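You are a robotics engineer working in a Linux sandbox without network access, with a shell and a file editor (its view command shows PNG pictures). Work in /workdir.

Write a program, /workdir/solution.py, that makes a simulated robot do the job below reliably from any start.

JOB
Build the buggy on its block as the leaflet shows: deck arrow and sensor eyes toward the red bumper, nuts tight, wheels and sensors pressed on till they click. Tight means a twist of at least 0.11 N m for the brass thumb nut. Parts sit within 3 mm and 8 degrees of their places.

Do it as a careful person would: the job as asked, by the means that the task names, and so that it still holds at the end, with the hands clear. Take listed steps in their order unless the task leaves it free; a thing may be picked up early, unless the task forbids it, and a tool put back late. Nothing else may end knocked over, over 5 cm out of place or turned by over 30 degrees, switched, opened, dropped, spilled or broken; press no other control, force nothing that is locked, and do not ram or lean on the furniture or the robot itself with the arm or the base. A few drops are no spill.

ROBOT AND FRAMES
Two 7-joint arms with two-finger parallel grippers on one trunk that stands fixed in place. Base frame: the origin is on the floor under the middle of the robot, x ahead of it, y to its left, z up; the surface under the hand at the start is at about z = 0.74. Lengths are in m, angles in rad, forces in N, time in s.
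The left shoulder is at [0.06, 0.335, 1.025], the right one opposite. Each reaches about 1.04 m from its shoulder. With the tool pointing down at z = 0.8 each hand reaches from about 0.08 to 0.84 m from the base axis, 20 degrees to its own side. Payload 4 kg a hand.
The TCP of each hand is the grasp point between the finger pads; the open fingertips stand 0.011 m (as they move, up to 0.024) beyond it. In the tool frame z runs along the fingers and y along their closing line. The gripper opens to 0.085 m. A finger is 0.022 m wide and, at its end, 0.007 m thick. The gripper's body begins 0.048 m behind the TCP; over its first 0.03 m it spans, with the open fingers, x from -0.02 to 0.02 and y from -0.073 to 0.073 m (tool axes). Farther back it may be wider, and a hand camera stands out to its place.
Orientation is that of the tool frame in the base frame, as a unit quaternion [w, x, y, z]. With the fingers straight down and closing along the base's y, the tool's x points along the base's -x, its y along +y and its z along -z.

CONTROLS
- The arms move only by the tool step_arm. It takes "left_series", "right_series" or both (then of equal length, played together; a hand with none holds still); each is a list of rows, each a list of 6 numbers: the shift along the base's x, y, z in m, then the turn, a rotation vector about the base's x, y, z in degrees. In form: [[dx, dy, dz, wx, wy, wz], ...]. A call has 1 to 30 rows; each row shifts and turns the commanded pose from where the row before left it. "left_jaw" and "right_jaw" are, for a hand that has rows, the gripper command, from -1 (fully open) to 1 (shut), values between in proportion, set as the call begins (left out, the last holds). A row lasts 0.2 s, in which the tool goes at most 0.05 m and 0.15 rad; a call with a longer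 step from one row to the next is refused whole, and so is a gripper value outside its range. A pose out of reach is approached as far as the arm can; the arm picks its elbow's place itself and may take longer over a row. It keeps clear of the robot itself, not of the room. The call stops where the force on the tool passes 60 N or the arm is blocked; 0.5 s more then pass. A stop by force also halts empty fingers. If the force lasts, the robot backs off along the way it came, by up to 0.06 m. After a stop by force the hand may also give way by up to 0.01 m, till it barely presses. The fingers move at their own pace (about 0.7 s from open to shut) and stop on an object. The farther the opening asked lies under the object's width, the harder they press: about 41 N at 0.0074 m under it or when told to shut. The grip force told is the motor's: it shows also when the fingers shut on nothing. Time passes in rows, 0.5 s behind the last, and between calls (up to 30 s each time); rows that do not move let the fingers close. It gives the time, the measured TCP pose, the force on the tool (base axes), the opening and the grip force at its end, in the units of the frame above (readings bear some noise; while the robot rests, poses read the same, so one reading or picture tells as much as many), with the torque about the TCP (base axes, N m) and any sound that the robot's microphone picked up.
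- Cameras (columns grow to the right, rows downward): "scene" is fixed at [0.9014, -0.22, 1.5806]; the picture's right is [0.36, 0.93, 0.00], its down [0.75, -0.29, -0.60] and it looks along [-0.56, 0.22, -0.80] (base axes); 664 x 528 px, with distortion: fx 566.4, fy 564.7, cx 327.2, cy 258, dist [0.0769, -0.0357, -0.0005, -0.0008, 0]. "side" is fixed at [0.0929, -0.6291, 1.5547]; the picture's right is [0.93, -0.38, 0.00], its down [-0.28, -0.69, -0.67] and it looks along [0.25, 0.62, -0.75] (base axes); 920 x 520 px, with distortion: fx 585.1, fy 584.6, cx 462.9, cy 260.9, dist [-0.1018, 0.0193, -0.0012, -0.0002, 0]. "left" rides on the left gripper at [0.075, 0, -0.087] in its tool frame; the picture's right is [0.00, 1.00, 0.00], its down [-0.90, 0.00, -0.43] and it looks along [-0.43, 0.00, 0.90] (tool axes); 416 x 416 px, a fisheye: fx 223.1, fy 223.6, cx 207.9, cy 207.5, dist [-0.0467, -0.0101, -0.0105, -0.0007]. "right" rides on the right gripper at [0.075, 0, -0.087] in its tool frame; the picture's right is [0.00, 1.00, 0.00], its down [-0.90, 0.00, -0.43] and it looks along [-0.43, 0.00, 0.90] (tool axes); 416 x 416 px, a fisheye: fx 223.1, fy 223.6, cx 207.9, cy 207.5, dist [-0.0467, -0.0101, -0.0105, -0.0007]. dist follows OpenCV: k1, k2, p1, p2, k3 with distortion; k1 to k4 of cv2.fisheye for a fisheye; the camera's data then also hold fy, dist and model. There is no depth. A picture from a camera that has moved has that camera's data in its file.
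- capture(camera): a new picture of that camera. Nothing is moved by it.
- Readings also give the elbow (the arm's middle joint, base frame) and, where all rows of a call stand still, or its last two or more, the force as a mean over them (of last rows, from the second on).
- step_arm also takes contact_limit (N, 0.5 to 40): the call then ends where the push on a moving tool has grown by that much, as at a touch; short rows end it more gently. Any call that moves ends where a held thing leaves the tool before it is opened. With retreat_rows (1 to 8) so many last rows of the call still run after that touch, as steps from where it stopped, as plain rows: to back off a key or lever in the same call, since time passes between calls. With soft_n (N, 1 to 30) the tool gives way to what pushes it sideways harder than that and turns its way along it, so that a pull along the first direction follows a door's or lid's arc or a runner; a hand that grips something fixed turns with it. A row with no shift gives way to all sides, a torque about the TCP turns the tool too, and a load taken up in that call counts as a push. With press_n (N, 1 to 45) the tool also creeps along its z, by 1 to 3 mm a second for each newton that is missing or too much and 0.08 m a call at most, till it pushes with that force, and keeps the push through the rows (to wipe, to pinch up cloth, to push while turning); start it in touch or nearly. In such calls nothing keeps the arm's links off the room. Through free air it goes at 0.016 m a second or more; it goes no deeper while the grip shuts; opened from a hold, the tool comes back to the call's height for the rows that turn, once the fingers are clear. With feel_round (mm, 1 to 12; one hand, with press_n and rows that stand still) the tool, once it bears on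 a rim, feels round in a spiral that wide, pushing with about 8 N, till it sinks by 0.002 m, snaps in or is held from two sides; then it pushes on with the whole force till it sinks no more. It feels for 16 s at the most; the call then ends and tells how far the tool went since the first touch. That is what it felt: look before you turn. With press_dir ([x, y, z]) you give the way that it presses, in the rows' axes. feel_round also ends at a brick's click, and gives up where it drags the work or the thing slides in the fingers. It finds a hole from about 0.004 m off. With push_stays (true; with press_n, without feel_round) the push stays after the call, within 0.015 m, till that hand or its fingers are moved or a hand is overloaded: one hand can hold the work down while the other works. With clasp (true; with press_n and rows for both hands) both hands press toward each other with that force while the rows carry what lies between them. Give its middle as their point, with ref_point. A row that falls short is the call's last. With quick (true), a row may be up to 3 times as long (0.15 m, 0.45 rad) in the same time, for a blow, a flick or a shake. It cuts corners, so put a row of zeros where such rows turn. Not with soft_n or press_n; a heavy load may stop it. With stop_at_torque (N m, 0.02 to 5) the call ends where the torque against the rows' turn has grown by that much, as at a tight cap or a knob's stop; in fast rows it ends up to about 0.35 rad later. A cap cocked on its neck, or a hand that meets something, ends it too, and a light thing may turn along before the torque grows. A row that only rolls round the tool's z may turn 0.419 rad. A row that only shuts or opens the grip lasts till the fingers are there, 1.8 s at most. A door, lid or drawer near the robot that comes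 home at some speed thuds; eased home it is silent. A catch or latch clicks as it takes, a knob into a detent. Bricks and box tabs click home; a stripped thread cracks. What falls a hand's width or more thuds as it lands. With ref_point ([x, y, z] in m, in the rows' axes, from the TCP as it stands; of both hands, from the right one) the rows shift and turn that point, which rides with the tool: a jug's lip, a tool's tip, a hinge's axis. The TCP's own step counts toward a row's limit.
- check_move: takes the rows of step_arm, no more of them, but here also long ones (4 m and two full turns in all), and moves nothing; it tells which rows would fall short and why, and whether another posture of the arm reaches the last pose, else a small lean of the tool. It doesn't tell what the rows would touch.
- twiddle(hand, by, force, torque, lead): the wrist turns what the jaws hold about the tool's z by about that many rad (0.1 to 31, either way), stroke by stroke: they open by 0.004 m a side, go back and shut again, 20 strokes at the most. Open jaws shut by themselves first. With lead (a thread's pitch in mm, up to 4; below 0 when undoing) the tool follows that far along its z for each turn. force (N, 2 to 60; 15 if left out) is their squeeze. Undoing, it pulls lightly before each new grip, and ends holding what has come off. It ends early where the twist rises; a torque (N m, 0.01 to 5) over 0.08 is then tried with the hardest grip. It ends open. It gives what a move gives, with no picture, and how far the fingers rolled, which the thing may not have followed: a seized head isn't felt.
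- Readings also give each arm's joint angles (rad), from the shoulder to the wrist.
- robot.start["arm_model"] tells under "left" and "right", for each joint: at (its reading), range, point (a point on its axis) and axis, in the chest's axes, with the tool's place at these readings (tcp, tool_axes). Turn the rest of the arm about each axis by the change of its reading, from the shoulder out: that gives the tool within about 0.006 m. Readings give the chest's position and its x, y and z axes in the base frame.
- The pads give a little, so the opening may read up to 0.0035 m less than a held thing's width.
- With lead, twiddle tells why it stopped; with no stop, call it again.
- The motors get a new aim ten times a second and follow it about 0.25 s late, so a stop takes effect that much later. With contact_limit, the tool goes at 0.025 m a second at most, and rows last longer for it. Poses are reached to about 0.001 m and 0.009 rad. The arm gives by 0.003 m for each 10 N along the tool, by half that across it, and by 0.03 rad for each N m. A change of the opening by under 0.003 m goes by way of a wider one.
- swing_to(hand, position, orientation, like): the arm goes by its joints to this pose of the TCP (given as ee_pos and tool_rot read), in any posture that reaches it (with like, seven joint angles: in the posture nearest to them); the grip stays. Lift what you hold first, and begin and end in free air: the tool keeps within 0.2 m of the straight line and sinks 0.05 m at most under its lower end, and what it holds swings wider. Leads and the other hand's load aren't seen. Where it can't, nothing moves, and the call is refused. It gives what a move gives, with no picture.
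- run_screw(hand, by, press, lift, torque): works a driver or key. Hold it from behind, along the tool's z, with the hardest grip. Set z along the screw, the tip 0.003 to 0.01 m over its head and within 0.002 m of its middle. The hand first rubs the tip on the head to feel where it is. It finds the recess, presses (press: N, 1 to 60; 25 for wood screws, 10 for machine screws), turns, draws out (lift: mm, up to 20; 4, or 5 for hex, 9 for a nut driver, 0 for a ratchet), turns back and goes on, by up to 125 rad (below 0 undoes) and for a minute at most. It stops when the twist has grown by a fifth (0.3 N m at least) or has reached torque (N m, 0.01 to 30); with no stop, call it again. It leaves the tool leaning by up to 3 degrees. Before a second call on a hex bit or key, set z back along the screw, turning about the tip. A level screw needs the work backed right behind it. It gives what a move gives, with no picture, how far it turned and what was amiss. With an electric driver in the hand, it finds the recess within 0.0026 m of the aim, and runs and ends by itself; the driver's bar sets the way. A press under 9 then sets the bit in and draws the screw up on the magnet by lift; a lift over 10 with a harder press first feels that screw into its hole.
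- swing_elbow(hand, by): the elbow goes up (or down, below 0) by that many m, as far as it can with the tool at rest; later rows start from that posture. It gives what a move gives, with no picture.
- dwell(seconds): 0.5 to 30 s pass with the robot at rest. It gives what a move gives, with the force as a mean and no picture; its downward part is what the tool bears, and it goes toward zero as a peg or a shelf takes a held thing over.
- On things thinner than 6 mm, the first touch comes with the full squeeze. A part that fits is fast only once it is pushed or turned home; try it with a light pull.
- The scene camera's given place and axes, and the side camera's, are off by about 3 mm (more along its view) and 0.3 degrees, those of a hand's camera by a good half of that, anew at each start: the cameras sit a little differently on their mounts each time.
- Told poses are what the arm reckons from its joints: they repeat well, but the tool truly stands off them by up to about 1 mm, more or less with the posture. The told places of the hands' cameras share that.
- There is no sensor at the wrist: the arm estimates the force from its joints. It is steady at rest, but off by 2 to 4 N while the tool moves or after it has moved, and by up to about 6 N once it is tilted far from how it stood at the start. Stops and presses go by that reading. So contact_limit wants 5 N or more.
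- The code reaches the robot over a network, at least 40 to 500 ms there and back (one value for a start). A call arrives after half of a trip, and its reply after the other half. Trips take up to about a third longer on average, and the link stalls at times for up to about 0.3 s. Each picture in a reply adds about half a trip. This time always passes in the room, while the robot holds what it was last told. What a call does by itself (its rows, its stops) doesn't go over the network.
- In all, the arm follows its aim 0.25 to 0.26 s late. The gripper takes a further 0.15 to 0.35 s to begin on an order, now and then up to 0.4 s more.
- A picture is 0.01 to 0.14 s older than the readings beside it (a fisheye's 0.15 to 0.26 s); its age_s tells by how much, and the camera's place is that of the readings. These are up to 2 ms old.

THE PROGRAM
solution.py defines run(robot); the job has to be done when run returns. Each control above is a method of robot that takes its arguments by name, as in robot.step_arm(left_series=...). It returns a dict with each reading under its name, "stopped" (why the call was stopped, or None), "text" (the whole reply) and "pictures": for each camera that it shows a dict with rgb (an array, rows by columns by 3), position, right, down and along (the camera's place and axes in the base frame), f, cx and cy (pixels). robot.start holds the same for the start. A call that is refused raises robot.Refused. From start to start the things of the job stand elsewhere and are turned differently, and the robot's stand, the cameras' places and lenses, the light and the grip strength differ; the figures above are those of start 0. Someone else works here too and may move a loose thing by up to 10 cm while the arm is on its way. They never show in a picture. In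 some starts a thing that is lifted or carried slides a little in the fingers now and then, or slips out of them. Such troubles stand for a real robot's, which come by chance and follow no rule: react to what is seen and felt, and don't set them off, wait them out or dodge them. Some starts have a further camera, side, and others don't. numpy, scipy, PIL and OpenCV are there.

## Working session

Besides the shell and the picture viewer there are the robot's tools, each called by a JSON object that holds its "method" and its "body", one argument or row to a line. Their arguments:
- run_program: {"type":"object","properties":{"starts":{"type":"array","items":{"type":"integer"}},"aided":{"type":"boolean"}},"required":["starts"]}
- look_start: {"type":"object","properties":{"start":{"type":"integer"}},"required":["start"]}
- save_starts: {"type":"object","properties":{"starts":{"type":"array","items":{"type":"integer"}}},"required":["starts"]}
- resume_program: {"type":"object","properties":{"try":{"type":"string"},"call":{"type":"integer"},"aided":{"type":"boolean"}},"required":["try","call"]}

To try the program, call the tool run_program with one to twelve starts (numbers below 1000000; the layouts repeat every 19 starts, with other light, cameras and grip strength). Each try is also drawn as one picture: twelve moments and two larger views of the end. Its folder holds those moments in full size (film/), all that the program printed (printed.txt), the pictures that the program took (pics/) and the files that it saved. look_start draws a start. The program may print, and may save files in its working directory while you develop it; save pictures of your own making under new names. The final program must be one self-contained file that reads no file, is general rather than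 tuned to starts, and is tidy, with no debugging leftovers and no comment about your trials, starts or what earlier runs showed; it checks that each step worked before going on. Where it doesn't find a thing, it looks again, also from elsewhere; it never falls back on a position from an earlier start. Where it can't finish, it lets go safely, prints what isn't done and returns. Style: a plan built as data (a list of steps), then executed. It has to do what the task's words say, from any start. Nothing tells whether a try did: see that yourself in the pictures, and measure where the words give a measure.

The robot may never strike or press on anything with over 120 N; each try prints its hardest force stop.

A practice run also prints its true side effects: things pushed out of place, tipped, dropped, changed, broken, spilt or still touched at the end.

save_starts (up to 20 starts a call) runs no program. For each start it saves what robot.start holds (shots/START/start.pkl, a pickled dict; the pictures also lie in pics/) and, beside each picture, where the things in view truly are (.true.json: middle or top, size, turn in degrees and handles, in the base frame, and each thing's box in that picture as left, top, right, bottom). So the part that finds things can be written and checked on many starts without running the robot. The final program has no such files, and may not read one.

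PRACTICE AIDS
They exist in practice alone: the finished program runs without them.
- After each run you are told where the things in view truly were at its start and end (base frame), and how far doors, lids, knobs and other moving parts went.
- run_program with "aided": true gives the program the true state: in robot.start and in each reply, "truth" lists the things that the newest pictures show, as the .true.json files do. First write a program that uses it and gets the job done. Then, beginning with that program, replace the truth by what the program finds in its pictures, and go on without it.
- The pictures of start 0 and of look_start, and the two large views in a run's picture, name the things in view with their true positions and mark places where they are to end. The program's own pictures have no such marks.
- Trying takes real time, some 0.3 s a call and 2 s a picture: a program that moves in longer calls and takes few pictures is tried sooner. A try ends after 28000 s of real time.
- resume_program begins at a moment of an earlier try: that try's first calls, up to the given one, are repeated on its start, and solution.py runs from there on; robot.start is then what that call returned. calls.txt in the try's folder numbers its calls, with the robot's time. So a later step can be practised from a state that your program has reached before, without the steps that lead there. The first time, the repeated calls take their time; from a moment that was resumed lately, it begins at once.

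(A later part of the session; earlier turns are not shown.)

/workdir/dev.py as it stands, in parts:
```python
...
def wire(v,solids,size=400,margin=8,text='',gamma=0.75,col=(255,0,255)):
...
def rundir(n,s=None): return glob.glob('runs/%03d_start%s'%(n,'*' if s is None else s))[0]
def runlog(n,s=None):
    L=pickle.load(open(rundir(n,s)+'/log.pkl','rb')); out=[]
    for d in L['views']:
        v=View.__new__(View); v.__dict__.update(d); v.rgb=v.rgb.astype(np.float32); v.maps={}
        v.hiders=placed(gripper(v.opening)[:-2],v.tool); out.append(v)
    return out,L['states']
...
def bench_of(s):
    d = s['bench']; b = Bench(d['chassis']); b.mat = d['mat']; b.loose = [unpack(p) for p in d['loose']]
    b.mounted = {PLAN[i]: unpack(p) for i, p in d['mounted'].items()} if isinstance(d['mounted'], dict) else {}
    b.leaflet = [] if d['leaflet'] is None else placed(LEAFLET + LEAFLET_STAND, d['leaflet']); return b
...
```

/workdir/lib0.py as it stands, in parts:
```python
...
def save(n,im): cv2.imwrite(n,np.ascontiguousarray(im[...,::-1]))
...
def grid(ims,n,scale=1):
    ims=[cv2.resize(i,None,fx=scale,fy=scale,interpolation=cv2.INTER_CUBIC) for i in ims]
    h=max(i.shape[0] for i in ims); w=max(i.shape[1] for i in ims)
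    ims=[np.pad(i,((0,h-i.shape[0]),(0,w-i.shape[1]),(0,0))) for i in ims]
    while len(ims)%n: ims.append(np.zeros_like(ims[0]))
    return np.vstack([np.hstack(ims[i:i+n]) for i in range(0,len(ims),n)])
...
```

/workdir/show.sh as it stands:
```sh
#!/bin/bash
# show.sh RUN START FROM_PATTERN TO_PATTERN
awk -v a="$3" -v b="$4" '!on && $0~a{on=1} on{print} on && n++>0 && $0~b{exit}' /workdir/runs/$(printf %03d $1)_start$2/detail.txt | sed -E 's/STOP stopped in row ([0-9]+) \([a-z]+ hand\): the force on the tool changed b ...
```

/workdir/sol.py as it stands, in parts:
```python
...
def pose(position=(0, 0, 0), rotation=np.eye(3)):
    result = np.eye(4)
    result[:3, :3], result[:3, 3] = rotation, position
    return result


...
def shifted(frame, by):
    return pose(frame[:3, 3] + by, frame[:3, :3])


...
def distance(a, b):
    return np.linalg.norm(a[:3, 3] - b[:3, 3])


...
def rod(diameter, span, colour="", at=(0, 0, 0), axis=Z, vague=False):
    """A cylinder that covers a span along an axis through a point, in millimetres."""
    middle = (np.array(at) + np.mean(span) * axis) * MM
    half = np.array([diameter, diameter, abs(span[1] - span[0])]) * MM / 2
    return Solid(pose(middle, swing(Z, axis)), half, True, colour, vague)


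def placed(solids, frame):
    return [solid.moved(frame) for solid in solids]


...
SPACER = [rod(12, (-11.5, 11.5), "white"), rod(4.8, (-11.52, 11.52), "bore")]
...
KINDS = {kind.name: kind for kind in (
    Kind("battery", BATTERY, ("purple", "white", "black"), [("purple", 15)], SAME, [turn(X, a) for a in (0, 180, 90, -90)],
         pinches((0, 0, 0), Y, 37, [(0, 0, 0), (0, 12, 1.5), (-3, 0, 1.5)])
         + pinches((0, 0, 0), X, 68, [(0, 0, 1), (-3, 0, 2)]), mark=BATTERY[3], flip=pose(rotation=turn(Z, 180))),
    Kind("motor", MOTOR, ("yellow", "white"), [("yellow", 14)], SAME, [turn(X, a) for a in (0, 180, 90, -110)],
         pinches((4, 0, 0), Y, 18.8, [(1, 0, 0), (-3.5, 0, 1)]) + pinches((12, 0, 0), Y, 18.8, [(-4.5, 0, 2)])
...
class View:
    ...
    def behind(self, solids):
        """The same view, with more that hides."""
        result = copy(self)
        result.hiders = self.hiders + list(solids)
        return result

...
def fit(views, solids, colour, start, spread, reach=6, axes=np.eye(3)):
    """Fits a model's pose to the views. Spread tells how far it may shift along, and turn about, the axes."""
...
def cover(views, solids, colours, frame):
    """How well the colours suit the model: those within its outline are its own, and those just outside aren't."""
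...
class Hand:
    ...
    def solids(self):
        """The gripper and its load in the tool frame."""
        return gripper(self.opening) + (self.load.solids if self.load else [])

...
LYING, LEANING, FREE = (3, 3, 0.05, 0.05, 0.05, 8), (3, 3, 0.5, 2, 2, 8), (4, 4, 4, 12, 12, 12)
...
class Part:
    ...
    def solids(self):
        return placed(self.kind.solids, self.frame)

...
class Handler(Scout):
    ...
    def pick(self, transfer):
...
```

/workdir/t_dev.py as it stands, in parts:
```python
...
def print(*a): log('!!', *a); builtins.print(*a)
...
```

```bash
cd /workdir && ./show.sh 15 8 'STEP 20' 'STEP 25' | grep -v -E '^STATE|\? track' | cut -c1-170
```

```text
STEP 20 setting the buggy straight for its wheels
 #467 t1284 r n18 jaw=0.11 -> [488.7 -48. 875.6] w38.3 F[-1.8 0.3 0.3] 
 #468 look 95 centre<build<main [488.7 -48. 875.6] y-91 l[-0. -0.]
 buggy True [-0.4 0.6 0. ] mm [0. 0. 0.1] deg (488.2 -65.9 775.3) yaw -90.9 tilt 0.0 0.2s
 #469 t1286 r n2 -> [488.6 -47.8 860.2] w38.3 F[-1.3 0.3 0.7] 
 #470 t1288 r n8 limit=8 -> [488.5 -47.5 830.7] w38.3 F[0.4 0.5 -1.2] 
 #471 t1290 r n1 jaw=1.0 -> [488.4 -47.5 830.9] w25.9 F[0.8 0.8 -0.3] 
 #472 t1293 r n8 limit=15 -> [485. -50.7 830.8] w25.9 F[-0.5 2.3 -1. ] 
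 #473 t1294 r n1 jaw=0.23 -> [485. -50.8 830.8] w33.2 F[-0.6 1. -0.8] 
 #474 t1296 r n6 -> [484.9 -51.4 875.7] w33.2 F[1. 1.3 -0.6] 
 #475 look 96 centre<build<main [484.9 -51.4 875.7] y-90 l[-0. -0.]
 buggy True [0.1 0.4 0. ] mm [-0. 0. 0.] deg (485.2 -69.4 775.3) yaw -90.1 tilt 0.0 0.2s
DONE setting the buggy straight for its wheels t1296 
STEP 21 front left wheel
 plan wheel (559.7 -253.6 778.1) yaw 179.2 tilt 90.0 0.6s right cost 2.0 grip 0.0 m5 pick [561.4 -253.6 784.4] y179 l[0. 15.] place [552.4 -134. 791.8] y-4 l[29. -16.]
 #477 t1304 r n18 jaw=-0.65 -> [573.1 -254.2 828. ] w70.5 F[1.7 1.2 2. ] 
 #478 look 97 pick<fetch<click [573.1 -254.2 828. ] y179 l[0. 15.]
 ? hover wheel (560.9 -253.9 778.0) yaw 178.7 tilt 90.0 0.53
 #479 t1306 r n1 -> [570.6 -253.8 813.9] w70.5 F[-0.6 0.3 0.7] 
 #480 t1309 r n8 limit=8 -> [562. -254.1 784.2] w70.5 F[-0.7 0.6 0.1] 
 #481 t1311 r n1 jaw=1.0 -> [562.2 -254.2 785. ] w60.5 F[-0.9 0.7 -1.6] 
 #482 t1312 r n2 -> [562.7 -253.8 804.9] w60.5 F[-0.6 0.5 0.9] 
 #484 t1320 r n30 -> [576.9 -133.9 817. ] w60.5 F[-0.7 0.8 -1.1] 
 #485 t1322 r n3 -> [576.3 -133.8 791.6] w60.5 F[-2.6 -0.8 -0.2] 
 #487 t1328 l n16 jaw=1.0 -> [484.5 -2.2 868.4] w0.0 F[-0.5 -0.6 -0.3] 
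 #488 t1329 l n3 -> [484.5 -16.5 827.7] w0.0 F[-0.5 -1.3 0.7] 
 #489 t1331 l n5 limit=6 -> [485. -16.5 824.4] w0.0 F[-2.7 -0.6 1.6] TOUCH5 
 #490 t1334 l n10 press_n=35 press_dir=[0, 0, -1] push_stays=True -> [486.2 -17.1 823. ] w0.0 F[-9.2 6.4 34.9] 
 #491 look 98 take_aim<insert<click [576.3 -133.8 791.6] y-4 l[29. -16.]
 buggy True [0.2 -1.4 0. ] mm [0. 0. 0.1] deg (485.5 -70.8 775.3) yaw -90.0 tilt 0.0 1.1s
 #492 t1338 r n2 -> [570.2 -136.1 792.1] w60.5 F[0.5 -0.8 0.4] 
 #493 t1339 r n1 -> [566.3 -135.4 792.4] w60.5 F[-0.6 -2.1 -1.1] 
 #494 t1341 r n8 limit=6 -> [561.7 -135.6 793. ] w60.5 F[1.5 -1.6 -0.2] TOUCH6 
 #495 t1342 r n1 -> [563.6 -135.7 791.6] w60.5 F[-0.8 -0.7 -0.2] 
 #496 t1344 r n3 -> [575.6 -133.5 791.3] w60.5 F[-1. 0. -0.9] 
 #497 look 99 take_aim<insert<click [575.6 -133.5 791.3] y-4 l[30. -15.]
 buggy True [1.2 -1.2 0. ] mm [0. 0. -0.2] deg (486.7 -72.0 775.3) yaw -90.2 tilt 0.0 1.2s
 #498 t1347 r n2 -> [571.4 -137.1 791.9] w60.5 F[1. -2.3 -1.5] 
 #499 t1348 r n1 -> [566.7 -137.1 792.5] w60.5 F[0.9 -1.5 -0.7] 
 #500 t1351 r n8 limit=6 -> [553.8 -137.8 792.4] w60.5 F[2.7 -2.3 -1.9] heard: snap
 inserted [-0.3 -0.7 0.1] mm [-0. -0. 0.1] deg
 #501 t1352 r n1 -> [554. -137.8 792.2] w60.5 F[-0.9 -2.3 -1. ] 
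 #502 t1354 r n1 jaw=-0.59 -> [553.9 -138. 792.6] w67.5 F[-0.2 -1.9 0.3] 
 #503 t1356 r n6 -> [542.2 -160.1 829.6] w67.5 F[0.4 -1.2 -0.1] 
 #504 look 100 click<build<main [542.2 -160.1 829.6] y-4 l[29. -16.]
 #505 t1359 l n7 -> [483.8 0.4 848.6] w0.0 F[-1. -1.7 -0.2] 
 #506 t1362 l n13 -> [419.7 420.3 1060.4] w0.0 F[-0.5 -2.6 -0.9] 
 buggy True [0.5 -1.2 0. ] mm [0. 0. -0.3] deg (487.2 -73.2 775.3) yaw -90.5 tilt 0.0 0.3s
 ? in place? front left wheel [-0.4 0.5 -0.6] mm [0. 2.1 -0.2] deg 0.52
DONE front left wheel t1362 TRUE d road wheel [554. -135. 786.] off [-1.6 0.2 -0.3] yaw 88.0 tilt 91
STEP 22 front right wheel
 plan wheel (560.8 -348.6 778.1) yaw 1.6 tilt 90.0 0.2s right cost 0.0 grip 0.0 m5 pick [560.8 -348.6 784.7] y-178 l[0. -0.] place [417.8 -133.9 792.9] y179 l[0. -0.]
 #508 t1372 r n30 jaw=-0.65 -> [561.2 -348.3 830.7] w70.7 F[1.2 -0.1 2. ] 
 #509 t1373 r n1 jaw=-0.65 -> [561.1 -348.4 830.4] w70.7 F[1.5 0.4 2.7] 
 #510 look 101 pick<fetch<click [561.1 -348.4 830.4] y-179 l[-0. 0.]
 ? hover wheel (561.5 -349.1 778.1) yaw -179.3 tilt 90.0 0.60
 #511 t1376 r n2 -> [561.5 -349.5 814.8] w70.7 F[0.5 1.3 0.2] 
 #512 t1379 r n8 limit=8 -> [561.7 -348.9 784.2] w70.7 F[0.6 -0.6 0.9] 
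 #513 t1381 r n1 jaw=1.0 -> [561.8 -349.3 785. ] w59.9 F[-0.5 0.6 3.9] 
 #514 t1382 r n2 -> [561.8 -349.3 804. ] w59.9 F[-0.6 0.7 -1.2] 
 #516 t1386 r n13 -> [393.5 -134.3 793. ] w59.9 F[-0.7 -0.6 0.1] 
 #518 t1391 l n16 jaw=1.0 -> [499.7 3.4 865.8] w0.0 F[-2.8 -0.9 -0.7] 
 #519 t1392 l n3 -> [485. -16.8 830.7] w0.0 F[-2.6 -0.8 0.9] 
 #520 t1394 l n5 limit=6 -> [485.5 -16.6 825.8] w0.0 F[-2.1 -0.4 1.8] TOUCH5 
 #521 t1397 l n10 press_n=35 press_dir=[0, 0, -1] push_stays=True -> [485.8 -16.9 824.2] w0.0 F[-10.4 7.5 35.8] 
 #522 look 102 take_aim<insert<click [393.5 -134.3 793. ] y180 l[0. -0.]
 buggy True [2.1 0.1 0. ] mm [0. 0. -0.2] deg (489.2 -73.1 775.3) yaw -90.7 tilt 0.0 0.2s
 #523 t1400 r n2 -> [403.1 -133.6 792.9] w59.9 F[-0.4 -0.1 0.3] 
 #524 t1401 r n1 -> [407.9 -133.3 793.3] w59.9 F[0.1 0.2 -2.7] 
 #525 t1403 r n8 limit=6 -> [420.1 -133.8 793.3] w59.9 F[-2.9 -2.3 0.8] 
 #526 t1405 r n5 limit=12 -> [421.4 -134.2 793.2] w59.9 F[-7.6 -4.7 2.6] heard: snap
 inserted [1.4 -0.7 0. ] mm [0. 0.2 0.3] deg
 #527 t1407 r n3 -> [421.4 -134.3 793.2] w59.9 F[-1. -1.4 -1.1] 
 #528 t1408 r n1 jaw=-0.57 -> [421.3 -133.7 793.4] w66.7 F[-1.3 0.3 -1.2] 
 #529 t1410 r n6 -> [421. -134.1 838.8] w66.7 F[1.6 0.2 -0.8] 
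 #530 look 103 click<build<main [421. -134.1 838.8] y179 l[0. 0.]
 #531 t1413 l n7 -> [497.8 2.9 847.3] w0.0 F[-2.4 -1.6 -1.1] 
 #532 t1418 l n13 -> [420.2 419.4 1059.8] w0.0 F[-0.3 -0.5 0.3] 
 buggy True [1.4 -1.4 0. ] mm [0. 0. -0.2] deg (490.7 -74.5 775.3) yaw -90.9 tilt 0.0 0.2s
 ? in place? front right wheel [-0.3 0. -0.6] mm [-0. -0.1 1.8] deg 0.67
DONE front right wheel t1418 TRUE d road wheel [421. -135. 786.] off [0.1 -0.4 -0.3] yaw -91.0 tilt 91
STEP 23 rear left wheel
STEP 23 rear left wheel
 #534 t1422 r n15 jaw=0.11 -> [491.2 -56. 874.9] w37.5 F[-1.4 -0.5 1. ] 
 #535 look 104 centre<click<build [491.2 -56. 874.9] y-91 l[-0. -0.]
 buggy True [-0.3 -0.2 0. ] mm [0. 0. -0.1] deg (490.4 -74.7 775.3) yaw -91.1 tilt 0.0 0.2s
 #536 t1424 r n1 -> [490.4 -56.9 859.7] w37.5 F[-0.2 1. 1.8] 
 #537 t1427 r n8 limit=8 -> [490.1 -56.8 830.7] w37.5 F[1.2 -0.1 1.9] 
 #538 t1429 r n1 jaw=1.0 -> [490.5 -56.5 830.9] w25.9 F[-0.6 0.5 1. ] 
 #539 t1432 r n10 limit=15 -> [485.4 -53. 830.9] w25.9 F[0.7 -2.8 -0.6] 
 #540 t1433 r n1 jaw=0.23 -> [485.1 -51.6 830.4] w33.2 F[-0.7 0.8 -1.9] 
 #541 t1435 r n6 -> [484.8 -51.9 875.9] w33.2 F[0.6 -1.4 0.1] 
 #542 look 105 centre<click<build [484.8 -51.9 875.9] y-90 l[-0. -0.]
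 buggy True [0.1 -0.9 0. ] mm [-0. 0. 0.2] deg (485.2 -70.7 775.3) yaw -90.0 tilt 0.0 0.3s
DONE rear left wheel t1435 TRUE d road wheel [552. -132. 786.] off [-2.2 -122.9 -0.3] yaw 89.0 tilt 92
 plan wheel (560.4 116.5 778.1) yaw -179.9 tilt 90.0 1.1s left cost 2.6 grip 0.5 m5 pick [558.2 116.5 785.5] y-180 l[-0. 15.] place [556.3 -9.1 793.7] y0 l[0. -15.]
 #543 t1441 r n14 -> [419.4 -540.6 1059.5] w33.2 F[0.3 1.3 0.3] 
 #545 t1447 l n17 jaw=-0.65 -> [570.4 115.8 828.6] w69.9 F[-1. -0.4 -0.5] 
 #546 look 106 pick<fetch<click [570.4 115.8 828.6] y-180 l[0. 15.]
 ? hover wheel (560.8 116.0 778.1) yaw 178.9 tilt 90.0 0.48
 #547 t1450 l n1 -> [566.2 115.1 814.6] w69.9 F[-1.4 -0.4 -1. ] 
 #548 t1453 l n8 limit=8 -> [558.3 116.4 785.8] w69.9 F[-0.5 -1.1 -0.1] 
 #549 t1455 l n1 jaw=1.0 -> [558.4 116.3 786.8] w61.3 F[-2.3 -2.4 2.2] 
 #550 t1456 l n2 -> [558. 116.8 805.8] w61.3 F[-1.9 -1.2 -3.1] 
 #552 t1464 l n30 -> [579. -8.6 793.5] w61.3 F[-0.6 -0.3 -0.5] 
 #553 t1465 l n1 -> [579.2 -8.5 793.9] w61.3 F[-0.7 -0.5 0. ] 
 #555 t1471 r n16 jaw=1.0 -> [466.4 -166.8 866.8] w0.0 F[0.6 -1.8 -0.1] 
 #556 t1472 r n3 -> [466.9 -142.8 830.5] w0.0 F[2.3 -2.9 -0.2] 
 #557 t1474 r n5 limit=6 -> [467.4 -143.3 826.5] w0.0 F[-0.4 -2.3 0.8] TOUCH5 
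 #558 t1477 r n10 press_n=35 press_dir=[0, 0, -1] push_stays=True -> [468.1 -143.5 825.9] w0.0 F[-7.1 -5.5 34.9] 
 #559 look 107 take_aim<insert<click [579.2 -8.5 793.9] y0 l[0. -15.]
 buggy True [-1.4 -0. 0. ] mm [0. 0. 0.2] deg (483.9 -70.8 775.3) yaw -89.8 tilt 0.0 0.3s
 #560 t1479 l n2 -> [570.6 -8.3 795.4] w61.3 F[0.4 -1.4 -0.3] 
 #561 t1481 l n1 -> [567.2 -8.4 795.1] w61.3 F[0. -0.4 -0.3] 
 #562 t1483 l n8 limit=6 -> [554.8 -7.1 795. ] w61.3 F[5. -0.4 -1.4] heard: snap
 inserted [-0.3 1.8 0. ] mm [0. -0.3 -0.3] deg
 #563 t1484 l n2 -> [554.7 -7. 795.1] w61.3 F[2.2 -1.7 -2. ] 
 #564 t1487 l n1 jaw=-0.61 -> [554.7 -7.2 794.7] w68.3 F[0. -0.7 0.3] 
 #565 t1489 l n6 -> [542.4 -6.7 837.7] w68.3 F[0.2 -0.9 -0.7] 
 #566 look 108 click<build<main [542.4 -6.7 837.7] y0 l[0. -15.]
 #567 t1492 r n6 -> [465.4 -167.2 850.1] w0.0 F[0.9 -1.2 -1.2] 
!! ~~~~~^^^^^^^^^^^^^
 File "solution.py", line 1971, in f
 if time.time() > T0 + LIMIT: raise KeyError('out of real time')
 ^^^^^^^^^^^^^^^^^^^^^^^^^^^^^^^^^^
KeyError: 'out of real time'

During handling of the above exception, another exception occurred:

Traceback (most recent call last):
 File "solution.py", line 2054, in run
 try: main(B)
 ~~~~^^^
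 File "solution.py", line 2074, in main
 B.stand_back(); print('Not done: %d' % len(B.to_do) if B.to_do else 'The buggy is built.')
 ~~~~~~~~~~~~^^
 File "solution.py", line 1801, in stand_back
 self.park(hand)
 ~~~~~~~~~^^^^^^
 File "solution.py", line 1477, in park
 arrived = hand.move((shifted(hand.aim, Z * max(0, 0.96 - hand.aim[2, 3])), FAST), (goal, FAST))
 File "solution.py", line 869, in move
 arrived = self.play(self.rows(self.route(waypoints)) + [STILL] * rest, opening, **options)
 File "solution.py", line 856, in play
 self.call("step_arm", **{self.name + "_series": rows[first:first + 30]}, **options)
 ~~~~~~~~~^^^^^^^^^^^^^^^^^^^^^^^^^^^^^^^^^^^^^^^^^^^^^^^^^^^^^^^^^^^^^^^^^^^^^^^^^^
 File "solution.py", line 843, in call
 self.reading = getattr(self.robot, control)(**arguments)
 ~~~~~~~~~~~~~~~~~~~~~~~~~~~~^^^^^^^^^^^^^
 File "solution.py", line 1971, in f
 if time.time() > T0 + LIMIT: raise KeyError('out of real time')
 ^^^^^^^^^^^^^^^^^^^^^^^^^^^^^^^^^^
KeyError: 'out of real time'
```

```bash
cd /workdir && ./show.sh 15 2 'STEP 9' 'SKIP' | grep -E 'plan|\?|look|!!' | cut -c1-150 | head -24; ./show.sh 15 5 'STEP 9' 'SKIP' | grep -E 'plan|\?|look|!!' | cut -c1-150 | head -28; for s in 0 2 3 4 5 8 11 13; do grep -h 'hover' runs/015_start$s/detail.txt | awk '{printf "%s:%s ", substr($3,1,3), $NF} END {print ""}' | cut -c1-260; done
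```

```text
 plan spacer (304.9 -331.4 750.6) yaw -90.0 tilt 3.8 0.5s right cost 1.5 grip 0.3 m5 pick [314.2 -331.5 770.1] y-180 l[0. 19.] place [499.1 23.7 806.9
 #293 look 68 pick<fetch<lay [329.4 -332.1 812.9] y180 l[0. 19.]
 ? hover spacer (304.2 -331.1 750.6) yaw -90.0 tilt 3.8 0.08
!! rear right spacer: the spacer isn't where it was
 #296 look 69 looks<look_at<recover [535.4 -70.2 895.4] y-160 l[0. 0.]
 ? track 0.55 1252
 #299 look 70 looks<look_at<find [272.9 -384.4 917.8] y60 l[17. -10.]
 #302 look 71 looks<look_at<find [355.4 -331.4 889.3] y180 l[0. 20.]
 #305 look 72 looks<look_at<find [273.3 -278.2 917.3] y-60 l[-17. -10.]
 ? spacer (305.4 -331.3 751.8) yaw -90.0 tilt 0.0 0.45
 ? spacer (305.4 -331.3 751.8) yaw -90.0 tilt 0.0 0.45
 ? spacer (311.2 -200.7 749.9) yaw -3.0 tilt 69.2 0.25
 #308 look 73 looks<look_at<collect [309.2 -304.1 827.1] y-100 l[-20. 3.]
 #311 look 74 looks<look_at<collect [333.1 -330.8 827.4] y-180 l[-0. 20.]
 #314 look 75 looks<look_at<collect [301.1 -358.8 827. ] y80 l[20. -4.]
 ? close spacer (305.0 -331.4 750.7) yaw -82.3 tilt 2.0 0.41
 plan spacer (305.0 -331.4 750.7) yaw -90.0 tilt 2.0 0.5s right cost 0.9 grip 0.3 m5 pick [312.9 -330. 770.8] y-165 l[-2. 15.] place [500.2 23.7 806.9
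 #317 look 76 pick<fetch<lay [324.6 -328. 813.8] y-165 l[-2. 15.]
 ? hover spacer (305.1 -331.1 750.7) yaw -90.0 tilt 2.0 0.18
!! rear right spacer: the spacer isn't where it was
 #320 look 77 looks<look_at<recover [535.6 -69.4 895.4] y-160 l[-0. 0.]
 ? track 0.54 1251
 #323 look 78 looks<look_at<find [273.4 -383.2 917.3] y60 l[17. -10.]
 #326 look 79 looks<look_at<find [355.5 -330.2 889.4] y180 l[0. 20.]
 plan spacer (311.8 -173.4 747.9) yaw 179.0 tilt 84.2 0.2s left cost 12.9 grip 2.0 m5 pick [298.8 -173.2 768.9] y179 l[-1. -39.] place [294.9 -161.1 7
 #245 look 59 pick<move_aside<<genexpr> [269.9 -172.7 803.5] y179 l[-1. -39.]
 ? hover spacer (312.4 -172.3 747.9) yaw 179.0 tilt 84.2 0.50
 plan spacer (300.5 -178.7 751.8) yaw -90.0 tilt 0.1 0.4s right cost 1.5 grip 0.0 m5 pick [304.1 -176.7 773. ] y-150 l[-7. 13.] place [497.8 19.1 808.
 #260 look 60 pick<fetch<lay [314.3 -170.5 816.6] y-150 l[-8. 13.]
 ? hover spacer (299.5 -180.0 751.8) yaw -90.0 tilt 0.1 0.07
!! rear right spacer: the spacer isn't where it was
 #263 look 61 looks<look_at<recover [534. -70.7 895.7] y-160 l[-0. 0.]
 ? track 0.50 1271
 #266 look 62 looks<look_at<find [308.8 -229.6 889.8] y100 l[20. 4.]
 #269 look 63 looks<look_at<find [339.3 -145.8 889.4] y-140 l[-13. 15.]
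 #272 look 64 looks<look_at<find [251.8 -160.7 889.3] y-20 l[-7. -19.]
 ? spacer (299.7 -180.1 752.1) yaw -90.0 tilt 0.0 0.49
 ? spacer (299.7 -180.1 752.1) yaw -90.0 tilt 0.0 0.49
 ? spacer (392.6 -349.7 760.1) yaw -90.0 tilt 0.0 0.17
 #275 look 65 looks<look_at<collect [299.2 -180.7 802. ] y-20 l[0. -0.]
 #278 look 66 looks<look_at<collect [320.7 -162.6 827.3] y-140 l[-13. 15.]
 #281 look 67 looks<look_at<collect [304.1 -206.7 827.6] y100 l[20. 3.]
 ? close spacer (299.9 -180.1 752.1) yaw -90.0 tilt 0.0 0.51
 plan spacer (299.9 -180.1 752.1) yaw -90.0 tilt 0.0 0.4s right cost 1.0 grip 0.0 m5 pick [303.4 -178.1 773.3] y-150 l[-8. 13.] place [498. 20.2 808.2
 #284 look 68 pick<fetch<lay [312.2 -172.4 817. ] y-150 l[-8. 13.]
 ? hover spacer (292.7 -184.4 752.1) yaw -90.0 tilt 0.0 0.08
!! rear right spacer: the spacer isn't where it was
 #287 look 69 looks<look_at<recover [533. -69.7 895.2] y-140 l[0. -0.]
 ? track 0.45 1297
 #290 look 70 looks<look_at<find [250.6 -163.3 890.1] y-20 l[-7. -19.]
 #293 look 71 looks<look_at<find [337.8 -147.7 889.6] y-140 l[-13. 15.]
 #296 look 72 looks<look_at<find [308. -231.7 889.8] y100 l[20. 4.]
bat:0.69 mot:0.86 mot:0.87 mot:0.88 mot:0.90 spa:0.96 spa:0.00 spa:0.82 spa:0.82 spa:0.75 dec:0.84 nut:0.82 nut:0.94 nut:0.81 nut:0.88 whe:0.55 whe:0.56 whe:0.55 
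bat:0.56 bat:0.78 mot:0.86 mot:0.85 mot:0.91 mot:0.90 spa:0.61 spa:0.46 spa:0.44 spa:0.08 spa:0.18 spa:0.13 spa:0.06 spa:0.10 spa:0.12 spa:0.06 spa:0.05 spa:0.14 spa:0.15 spa:0.19 spa:0.26 spa:0.20 spa:0.19 spa:0.15 spa:0.15 spa:0.23 spa:0.19 spa:0.17 spa:0.13
bat:0.73 mot:0.83 mot:0.82 mot:0.89 mot:0.93 spa:0.75 spa:0.57 spa:0.74 spa:0.85 dec:0.78 nut:0.90 nut:0.86 nut:0.74 nut:0.69 nut:0.82 whe:0.49 whe:0.56 
bat:0.68 mot:0.87 mot:0.82 mot:0.91 mot:0.91 spa:0.70 spa:0.55 spa:0.99 spa:0.56 dec:0.80 nut:0.92 nut:0.72 nut:0.84 nut:0.88 whe:0.68 whe:0.54 whe:0.64 
bat:0.63 mot:0.82 mot:0.81 mot:0.86 mot:0.90 spa:0.61 spa:0.67 spa:0.73 spa:0.50 spa:0.07 spa:0.08 spa:0.05 spa:0.00 spa:0.00 spa:0.05 spa:0.00 spa:0.00 spa:0.05 spa:0.00 spa:0.00 spa:0.00 spa:0.05 spa:0.05 spa:0.04 spa:0.04 spa:0.02 spa:0.10 spa:0.11 spa:0.00
bat:0.73 mot:0.77 mot:0.77 mot:0.00 mot:0.85 mot:0.87 spa:0.84 spa:0.64 spa:0.91 spa:0.78 dec:0.77 nut:0.82 nut:0.69 nut:0.75 nut:0.66 whe:0.53 whe:0.60 whe:0.48 
bat:0.84 mot:0.77 mot:0.72 mot:0.75 mot:0.78 mot:0.83 mot:0.93 spa:0.34 spa:0.54 spa:0.80 spa:0.56 dec:0.65 nut:0.78 nut:0.60 nut:0.83 nut:0.60 whe:0.55 
bat:0.78 bat:0.71 mot:0.75 mot:0.76 mot:0.86 mot:0.82 spa:0.87 spa:0.36 spa:0.59 spa:0.52 dec:0.77 nut:0.66 nut:0.79 nut:0.69 nut:0.65 nut:0.56 whe:0.53 whe:0.55 whe:0.53 
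```

```bash
cd /workdir && sed -n '/^def save/,/^def tri/p' lib0.py | head -30; cat > k1.py <<'EOF'
from dev import *
ims=[]
for s,p,idx in ((2,(.305,-.331,.7515),(68,76,74,71)),(5,(.3005,-.180,.7515),(60,68,66,65))):
    vs,S=runlog(15,s)
    for i in idx:
        v=vs[i]; sol_=placed(SPACER,pose(p))
        ims.append(wire(v,sol_,300,40,'%d:%d'%(s,i),1))
save('a',grid(ims,4))
EOF
python k1.py; ls v/a*
```

```text
def save(n,im): cv2.imwrite(n,np.ascontiguousarray(im[...,::-1]))
import json,glob,os
def loadpic(f):
    p=json.load(open(f[:-4]+'.json')); p['rgb']=cv2.imread(f)[...,::-1].copy()
    for k in('position','right','down','along','dist'): p[k]=np.array(p[k],float)
    return p
def grid(ims,n,scale=1):
    ims=[cv2.resize(i,None,fx=scale,fy=scale,interpolation=cv2.INTER_CUBIC) for i in ims]
    h=max(i.shape[0] for i in ims); w=max(i.shape[1] for i in ims)
    ims=[np.pad(i,((0,h-i.shape[0]),(0,w-i.shape[1]),(0,0))) for i in ims]
    while len(ims)%n: ims.append(np.zeros_like(ims[0]))
    return np.vstack([np.hstack(ims[i:i+n]) for i in range(0,len(ims),n)])
def lab(im,t):
    im=np.ascontiguousarray(im).copy(); cv2.putText(im,str(t),(3,14),0,0.45,(255,255,0),1); return im
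def pinhole(p,target=None,fov=60,n=600,up=None,uv=None):
    """re-render a picture as a pinhole view toward target"""
    if uv is not None: a=ray(p,uv)
    else: a=np.asarray(target,float)-p['position']
    a=a/np.linalg.norm(a)
    dn=p['down'] if up is None else -np.asarray(up,float)
    r=np.cross(dn,a); r/=np.linalg.norm(r); dn=np.cross(a,r)
    t=np.tan(np.radians(fov/2)); g=(np.arange(n)-(n-1)/2)/(n/2)*t
    X=p['position']+a+g[None,:,None]*r+g[:,None,None]*dn
    m=project(p,X).astype(np.float32)
    return cv2.remap(p['rgb'],m[...,0],m[...,1],cv2.INTER_CUBIC)
def ray(p,uv):
    uv=np.asarray(uv,float); sh=uv.shape[:-1]; uv=uv.reshape(-1,1,2)
    K=np.array([[p['f'],0,p['cx']],[0,p.get('fy',p['f']),p['cy']],[0,0,1]])
    if p.get('model')=='fisheye': n=cv2.fisheye.undistortPoints(uv,K,np.asarray(p['dist'],float)[:4])
    else: n=cv2.undistortPoints(uv,K,np.asarray(p['dist'],float))
v/a.png
v/a2.png
v/a4.png
v/a5.pngTraceback (most recent call last):
  File "/workdir/k1.py", line 8, in <module>
    save('a',grid(ims,4))
    ~~~~^^^^^^^^^^^^^^^^^
  File "/workdir/lib0.py", line 23, in save
    def save(n,im): cv2.imwrite(n,np.ascontiguousarray(im[...,::-1]))
                    ~~~~~~~~~~~^^^^^^^^^^^^^^^^^^^^^^^^^^^^^^^^^^^^^^
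cv2.error: OpenCV(4.12.0) /io/opencv/modules/imgcodecs/src/loadsave.cpp:1051: error: (-2:Unspecified error) could not find a writer for the specified extension in function 'imwrite_'
```

```bash
cd /workdir && sed -i "s#save('a',#save('v/a.png',#" k1.py && python k1.py
```

```text
(no output)
```

View /workdir/v/a.png

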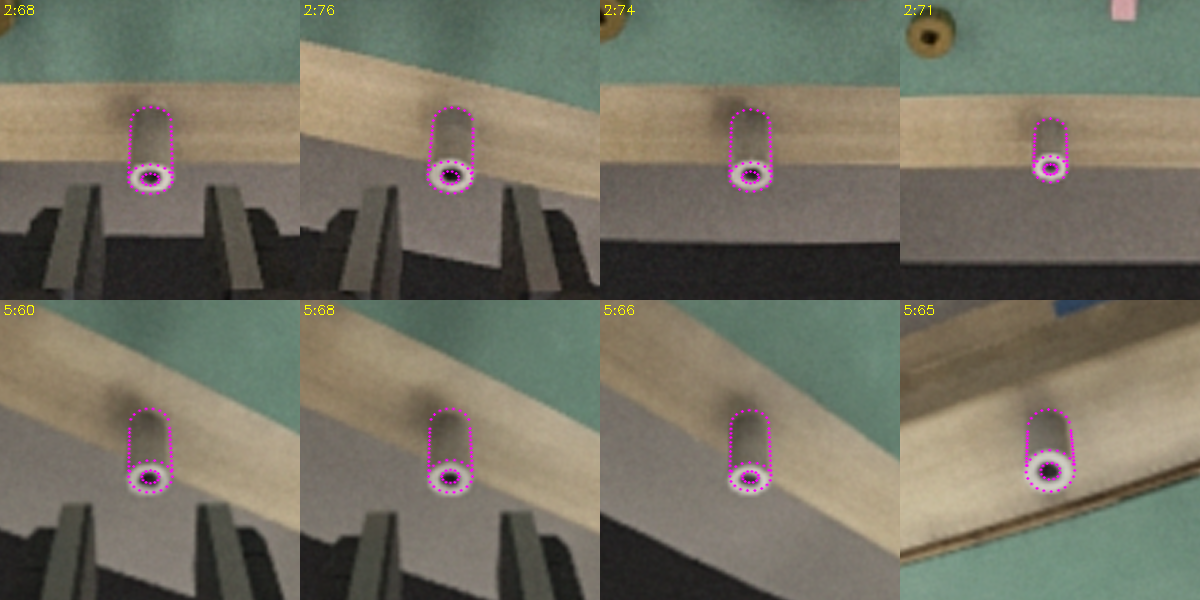

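```bash
cd /workdir && cat > k2.py <<'EOF'
from dev import *
import sol,re
K=KINDS['spacer']
CAPS=[rod(12,(-11.5,11.5),'white'),rod(12,(11.5,11.51),'bright'),rod(12,(-11.51,-11.5),'bright'),rod(4.8,(-11.52,11.52),'bore')]
for s in (0,2,3,4,5,8,11,13):
    vs,S=runlog(15,s); txt=open(rundir(15,s)+'/detail.txt').read(); n=0
    for m in re.finditer(r'look (\d+) pick.*\n.*hover spacer \((\S+) (\S+) (\S+)\) yaw (\S+) tilt (\S+) (\S+)',txt):
        v=vs[int(m[1])]; b=bench_of(v.state); n+=1
        if n>6 or float(m[6])>10: continue
        fr=pose(np.array([float(m[i]) for i in (2,3,4)])/1000); V_=[v.behind(b.solids())]; out=[]
        for sh in ((0,0,0),(.02,0,0),(0,.02,0),(-.015,-.015,0)):
            f0=shifted(fr,np.array(sh))
            r=fit(V_,SPACER,('white',),f0,LYING,4); c=cover(V_,SPACER,('white',),r.frame)
            r2=fit(V_,CAPS,('bright',),f0,LYING,4); c2=cover(V_,CAPS,('bright',),r2.frame)
            out.append('%.2f %.2f|%.2f %.2f'%(r.support,c,r2.support,c2)+(' d%.1f'%(distance(r.frame,r2.frame)*1000) if not any(sh) else ''))
        print(s,m[1],m[7],'   '.join(out))
EOF
python k2.py | awk 'NR%3==0 || $3<0.5'
```

```text
0 51 0.00 0.06 0.00|0.04 0.00 d0.2   0.00 0.00|0.00 0.00   0.00 0.00|0.00 0.00   0.00 0.00|0.00 0.00
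0 56 0.82 0.59 0.80|0.52 0.77 d0.1   0.00 0.00|0.00 0.00   0.05 -0.02|0.04 -0.07   0.00 0.00|0.00 0.00
2 59 0.61 0.50 0.50|0.76 0.91 d0.1   0.01 -0.00|0.01 0.00   0.05 -0.00|0.03 0.00   0.05 -0.03|0.13 -0.07
2 62 0.46 0.29 0.51|0.53 0.82 d0.1   0.01 -0.03|0.01 -0.01   0.01 -0.09|0.03 -0.00   0.05 0.00|0.04 -0.06
2 65 0.44 0.20 0.67|0.22 0.66 d0.1   0.04 0.07|0.03 -0.03   0.02 -0.00|0.05 0.00   0.10 0.04|0.05 -0.04
2 68 0.08 0.27 0.01|0.62 0.74 d0.2   0.02 0.00|0.03 0.00   0.01 -0.04|0.02 -0.01   0.13 0.25|0.20 0.16
2 76 0.18 0.29 0.08|0.71 0.88 d0.2   0.03 0.05|0.03 0.01   0.02 -0.07|0.02 -0.00   0.07 0.13|0.03 -0.05
2 84 0.13 0.31 0.03|0.74 0.90 d0.1   0.03 0.03|0.04 0.00   0.02 -0.05|0.02 0.00   0.06 0.13|0.03 -0.05
3 54 0.75 0.48 0.81|0.63 0.93 d0.0   0.00 -0.01|0.00 -0.00   0.00 0.00|0.00 0.00   0.07 -0.06|0.08 -0.09
3 63 0.85 0.66 0.77|0.75 0.87 d0.1   0.10 -0.00|0.05 0.00   0.00 -0.02|0.01 -0.00   0.03 0.00|0.03 0.00
4 71 0.99 0.75 0.91|0.68 0.92 d0.0   0.00 -0.02|0.00 -0.00   0.00 -0.00|0.00 0.00   0.00 -0.00|0.00 0.00
5 53 0.67 0.39 0.82|0.52 0.92 d0.1   0.00 -0.04|0.00 -0.00   0.00 0.00|0.00 0.00   0.05 0.03|0.07 -0.08
5 60 0.07 0.23 0.01|0.54 0.85 d0.2   0.03 -0.01|0.04 -0.01   0.00 -0.07|0.00 0.00   0.04 0.12|0.03 -0.06
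5 68 0.08 0.09 0.05|0.13 0.16 d0.2   0.03 -0.01|0.04 -0.01   0.00 0.01|0.00 -0.00   0.04 0.12|0.04 -0.06
8 64 0.91 0.77 0.75|0.74 0.89 d0.1   0.02 -0.01|0.02 -0.00   0.00 -0.00|0.01 -0.01   0.00 0.00|0.00 0.00
11 70 0.34 0.17 0.49|0.23 0.76 d0.1   0.00 -0.00|0.00 0.00   0.00 0.00|0.00 0.00   0.06 -0.02|0.08 -0.06
11 73 0.54 0.34 0.60|0.47 0.70 d0.1   0.00 0.00|0.00 0.00   0.00 -0.00|0.00 0.00   0.04 -0.01|0.05 -0.05
13 51 0.87 0.61 0.85|0.63 0.83 d0.0   0.00 -0.05|0.00 -0.01   0.00 0.00|0.00 0.00   0.00 0.00|0.00 0.00
13 54 0.36 0.20 0.45|0.28 0.64 d0.1   0.00 -0.05|0.01 -0.01   0.00 0.00|0.00 0.00   0.06 -0.16|0.11 -0.10
13 61 0.52 0.30 0.63|0.39 0.81 d0.2   0.00 -0.02|0.00 -0.00   0.02 0.00|0.01 0.00   0.07 -0.03|0.06 -0.08
```

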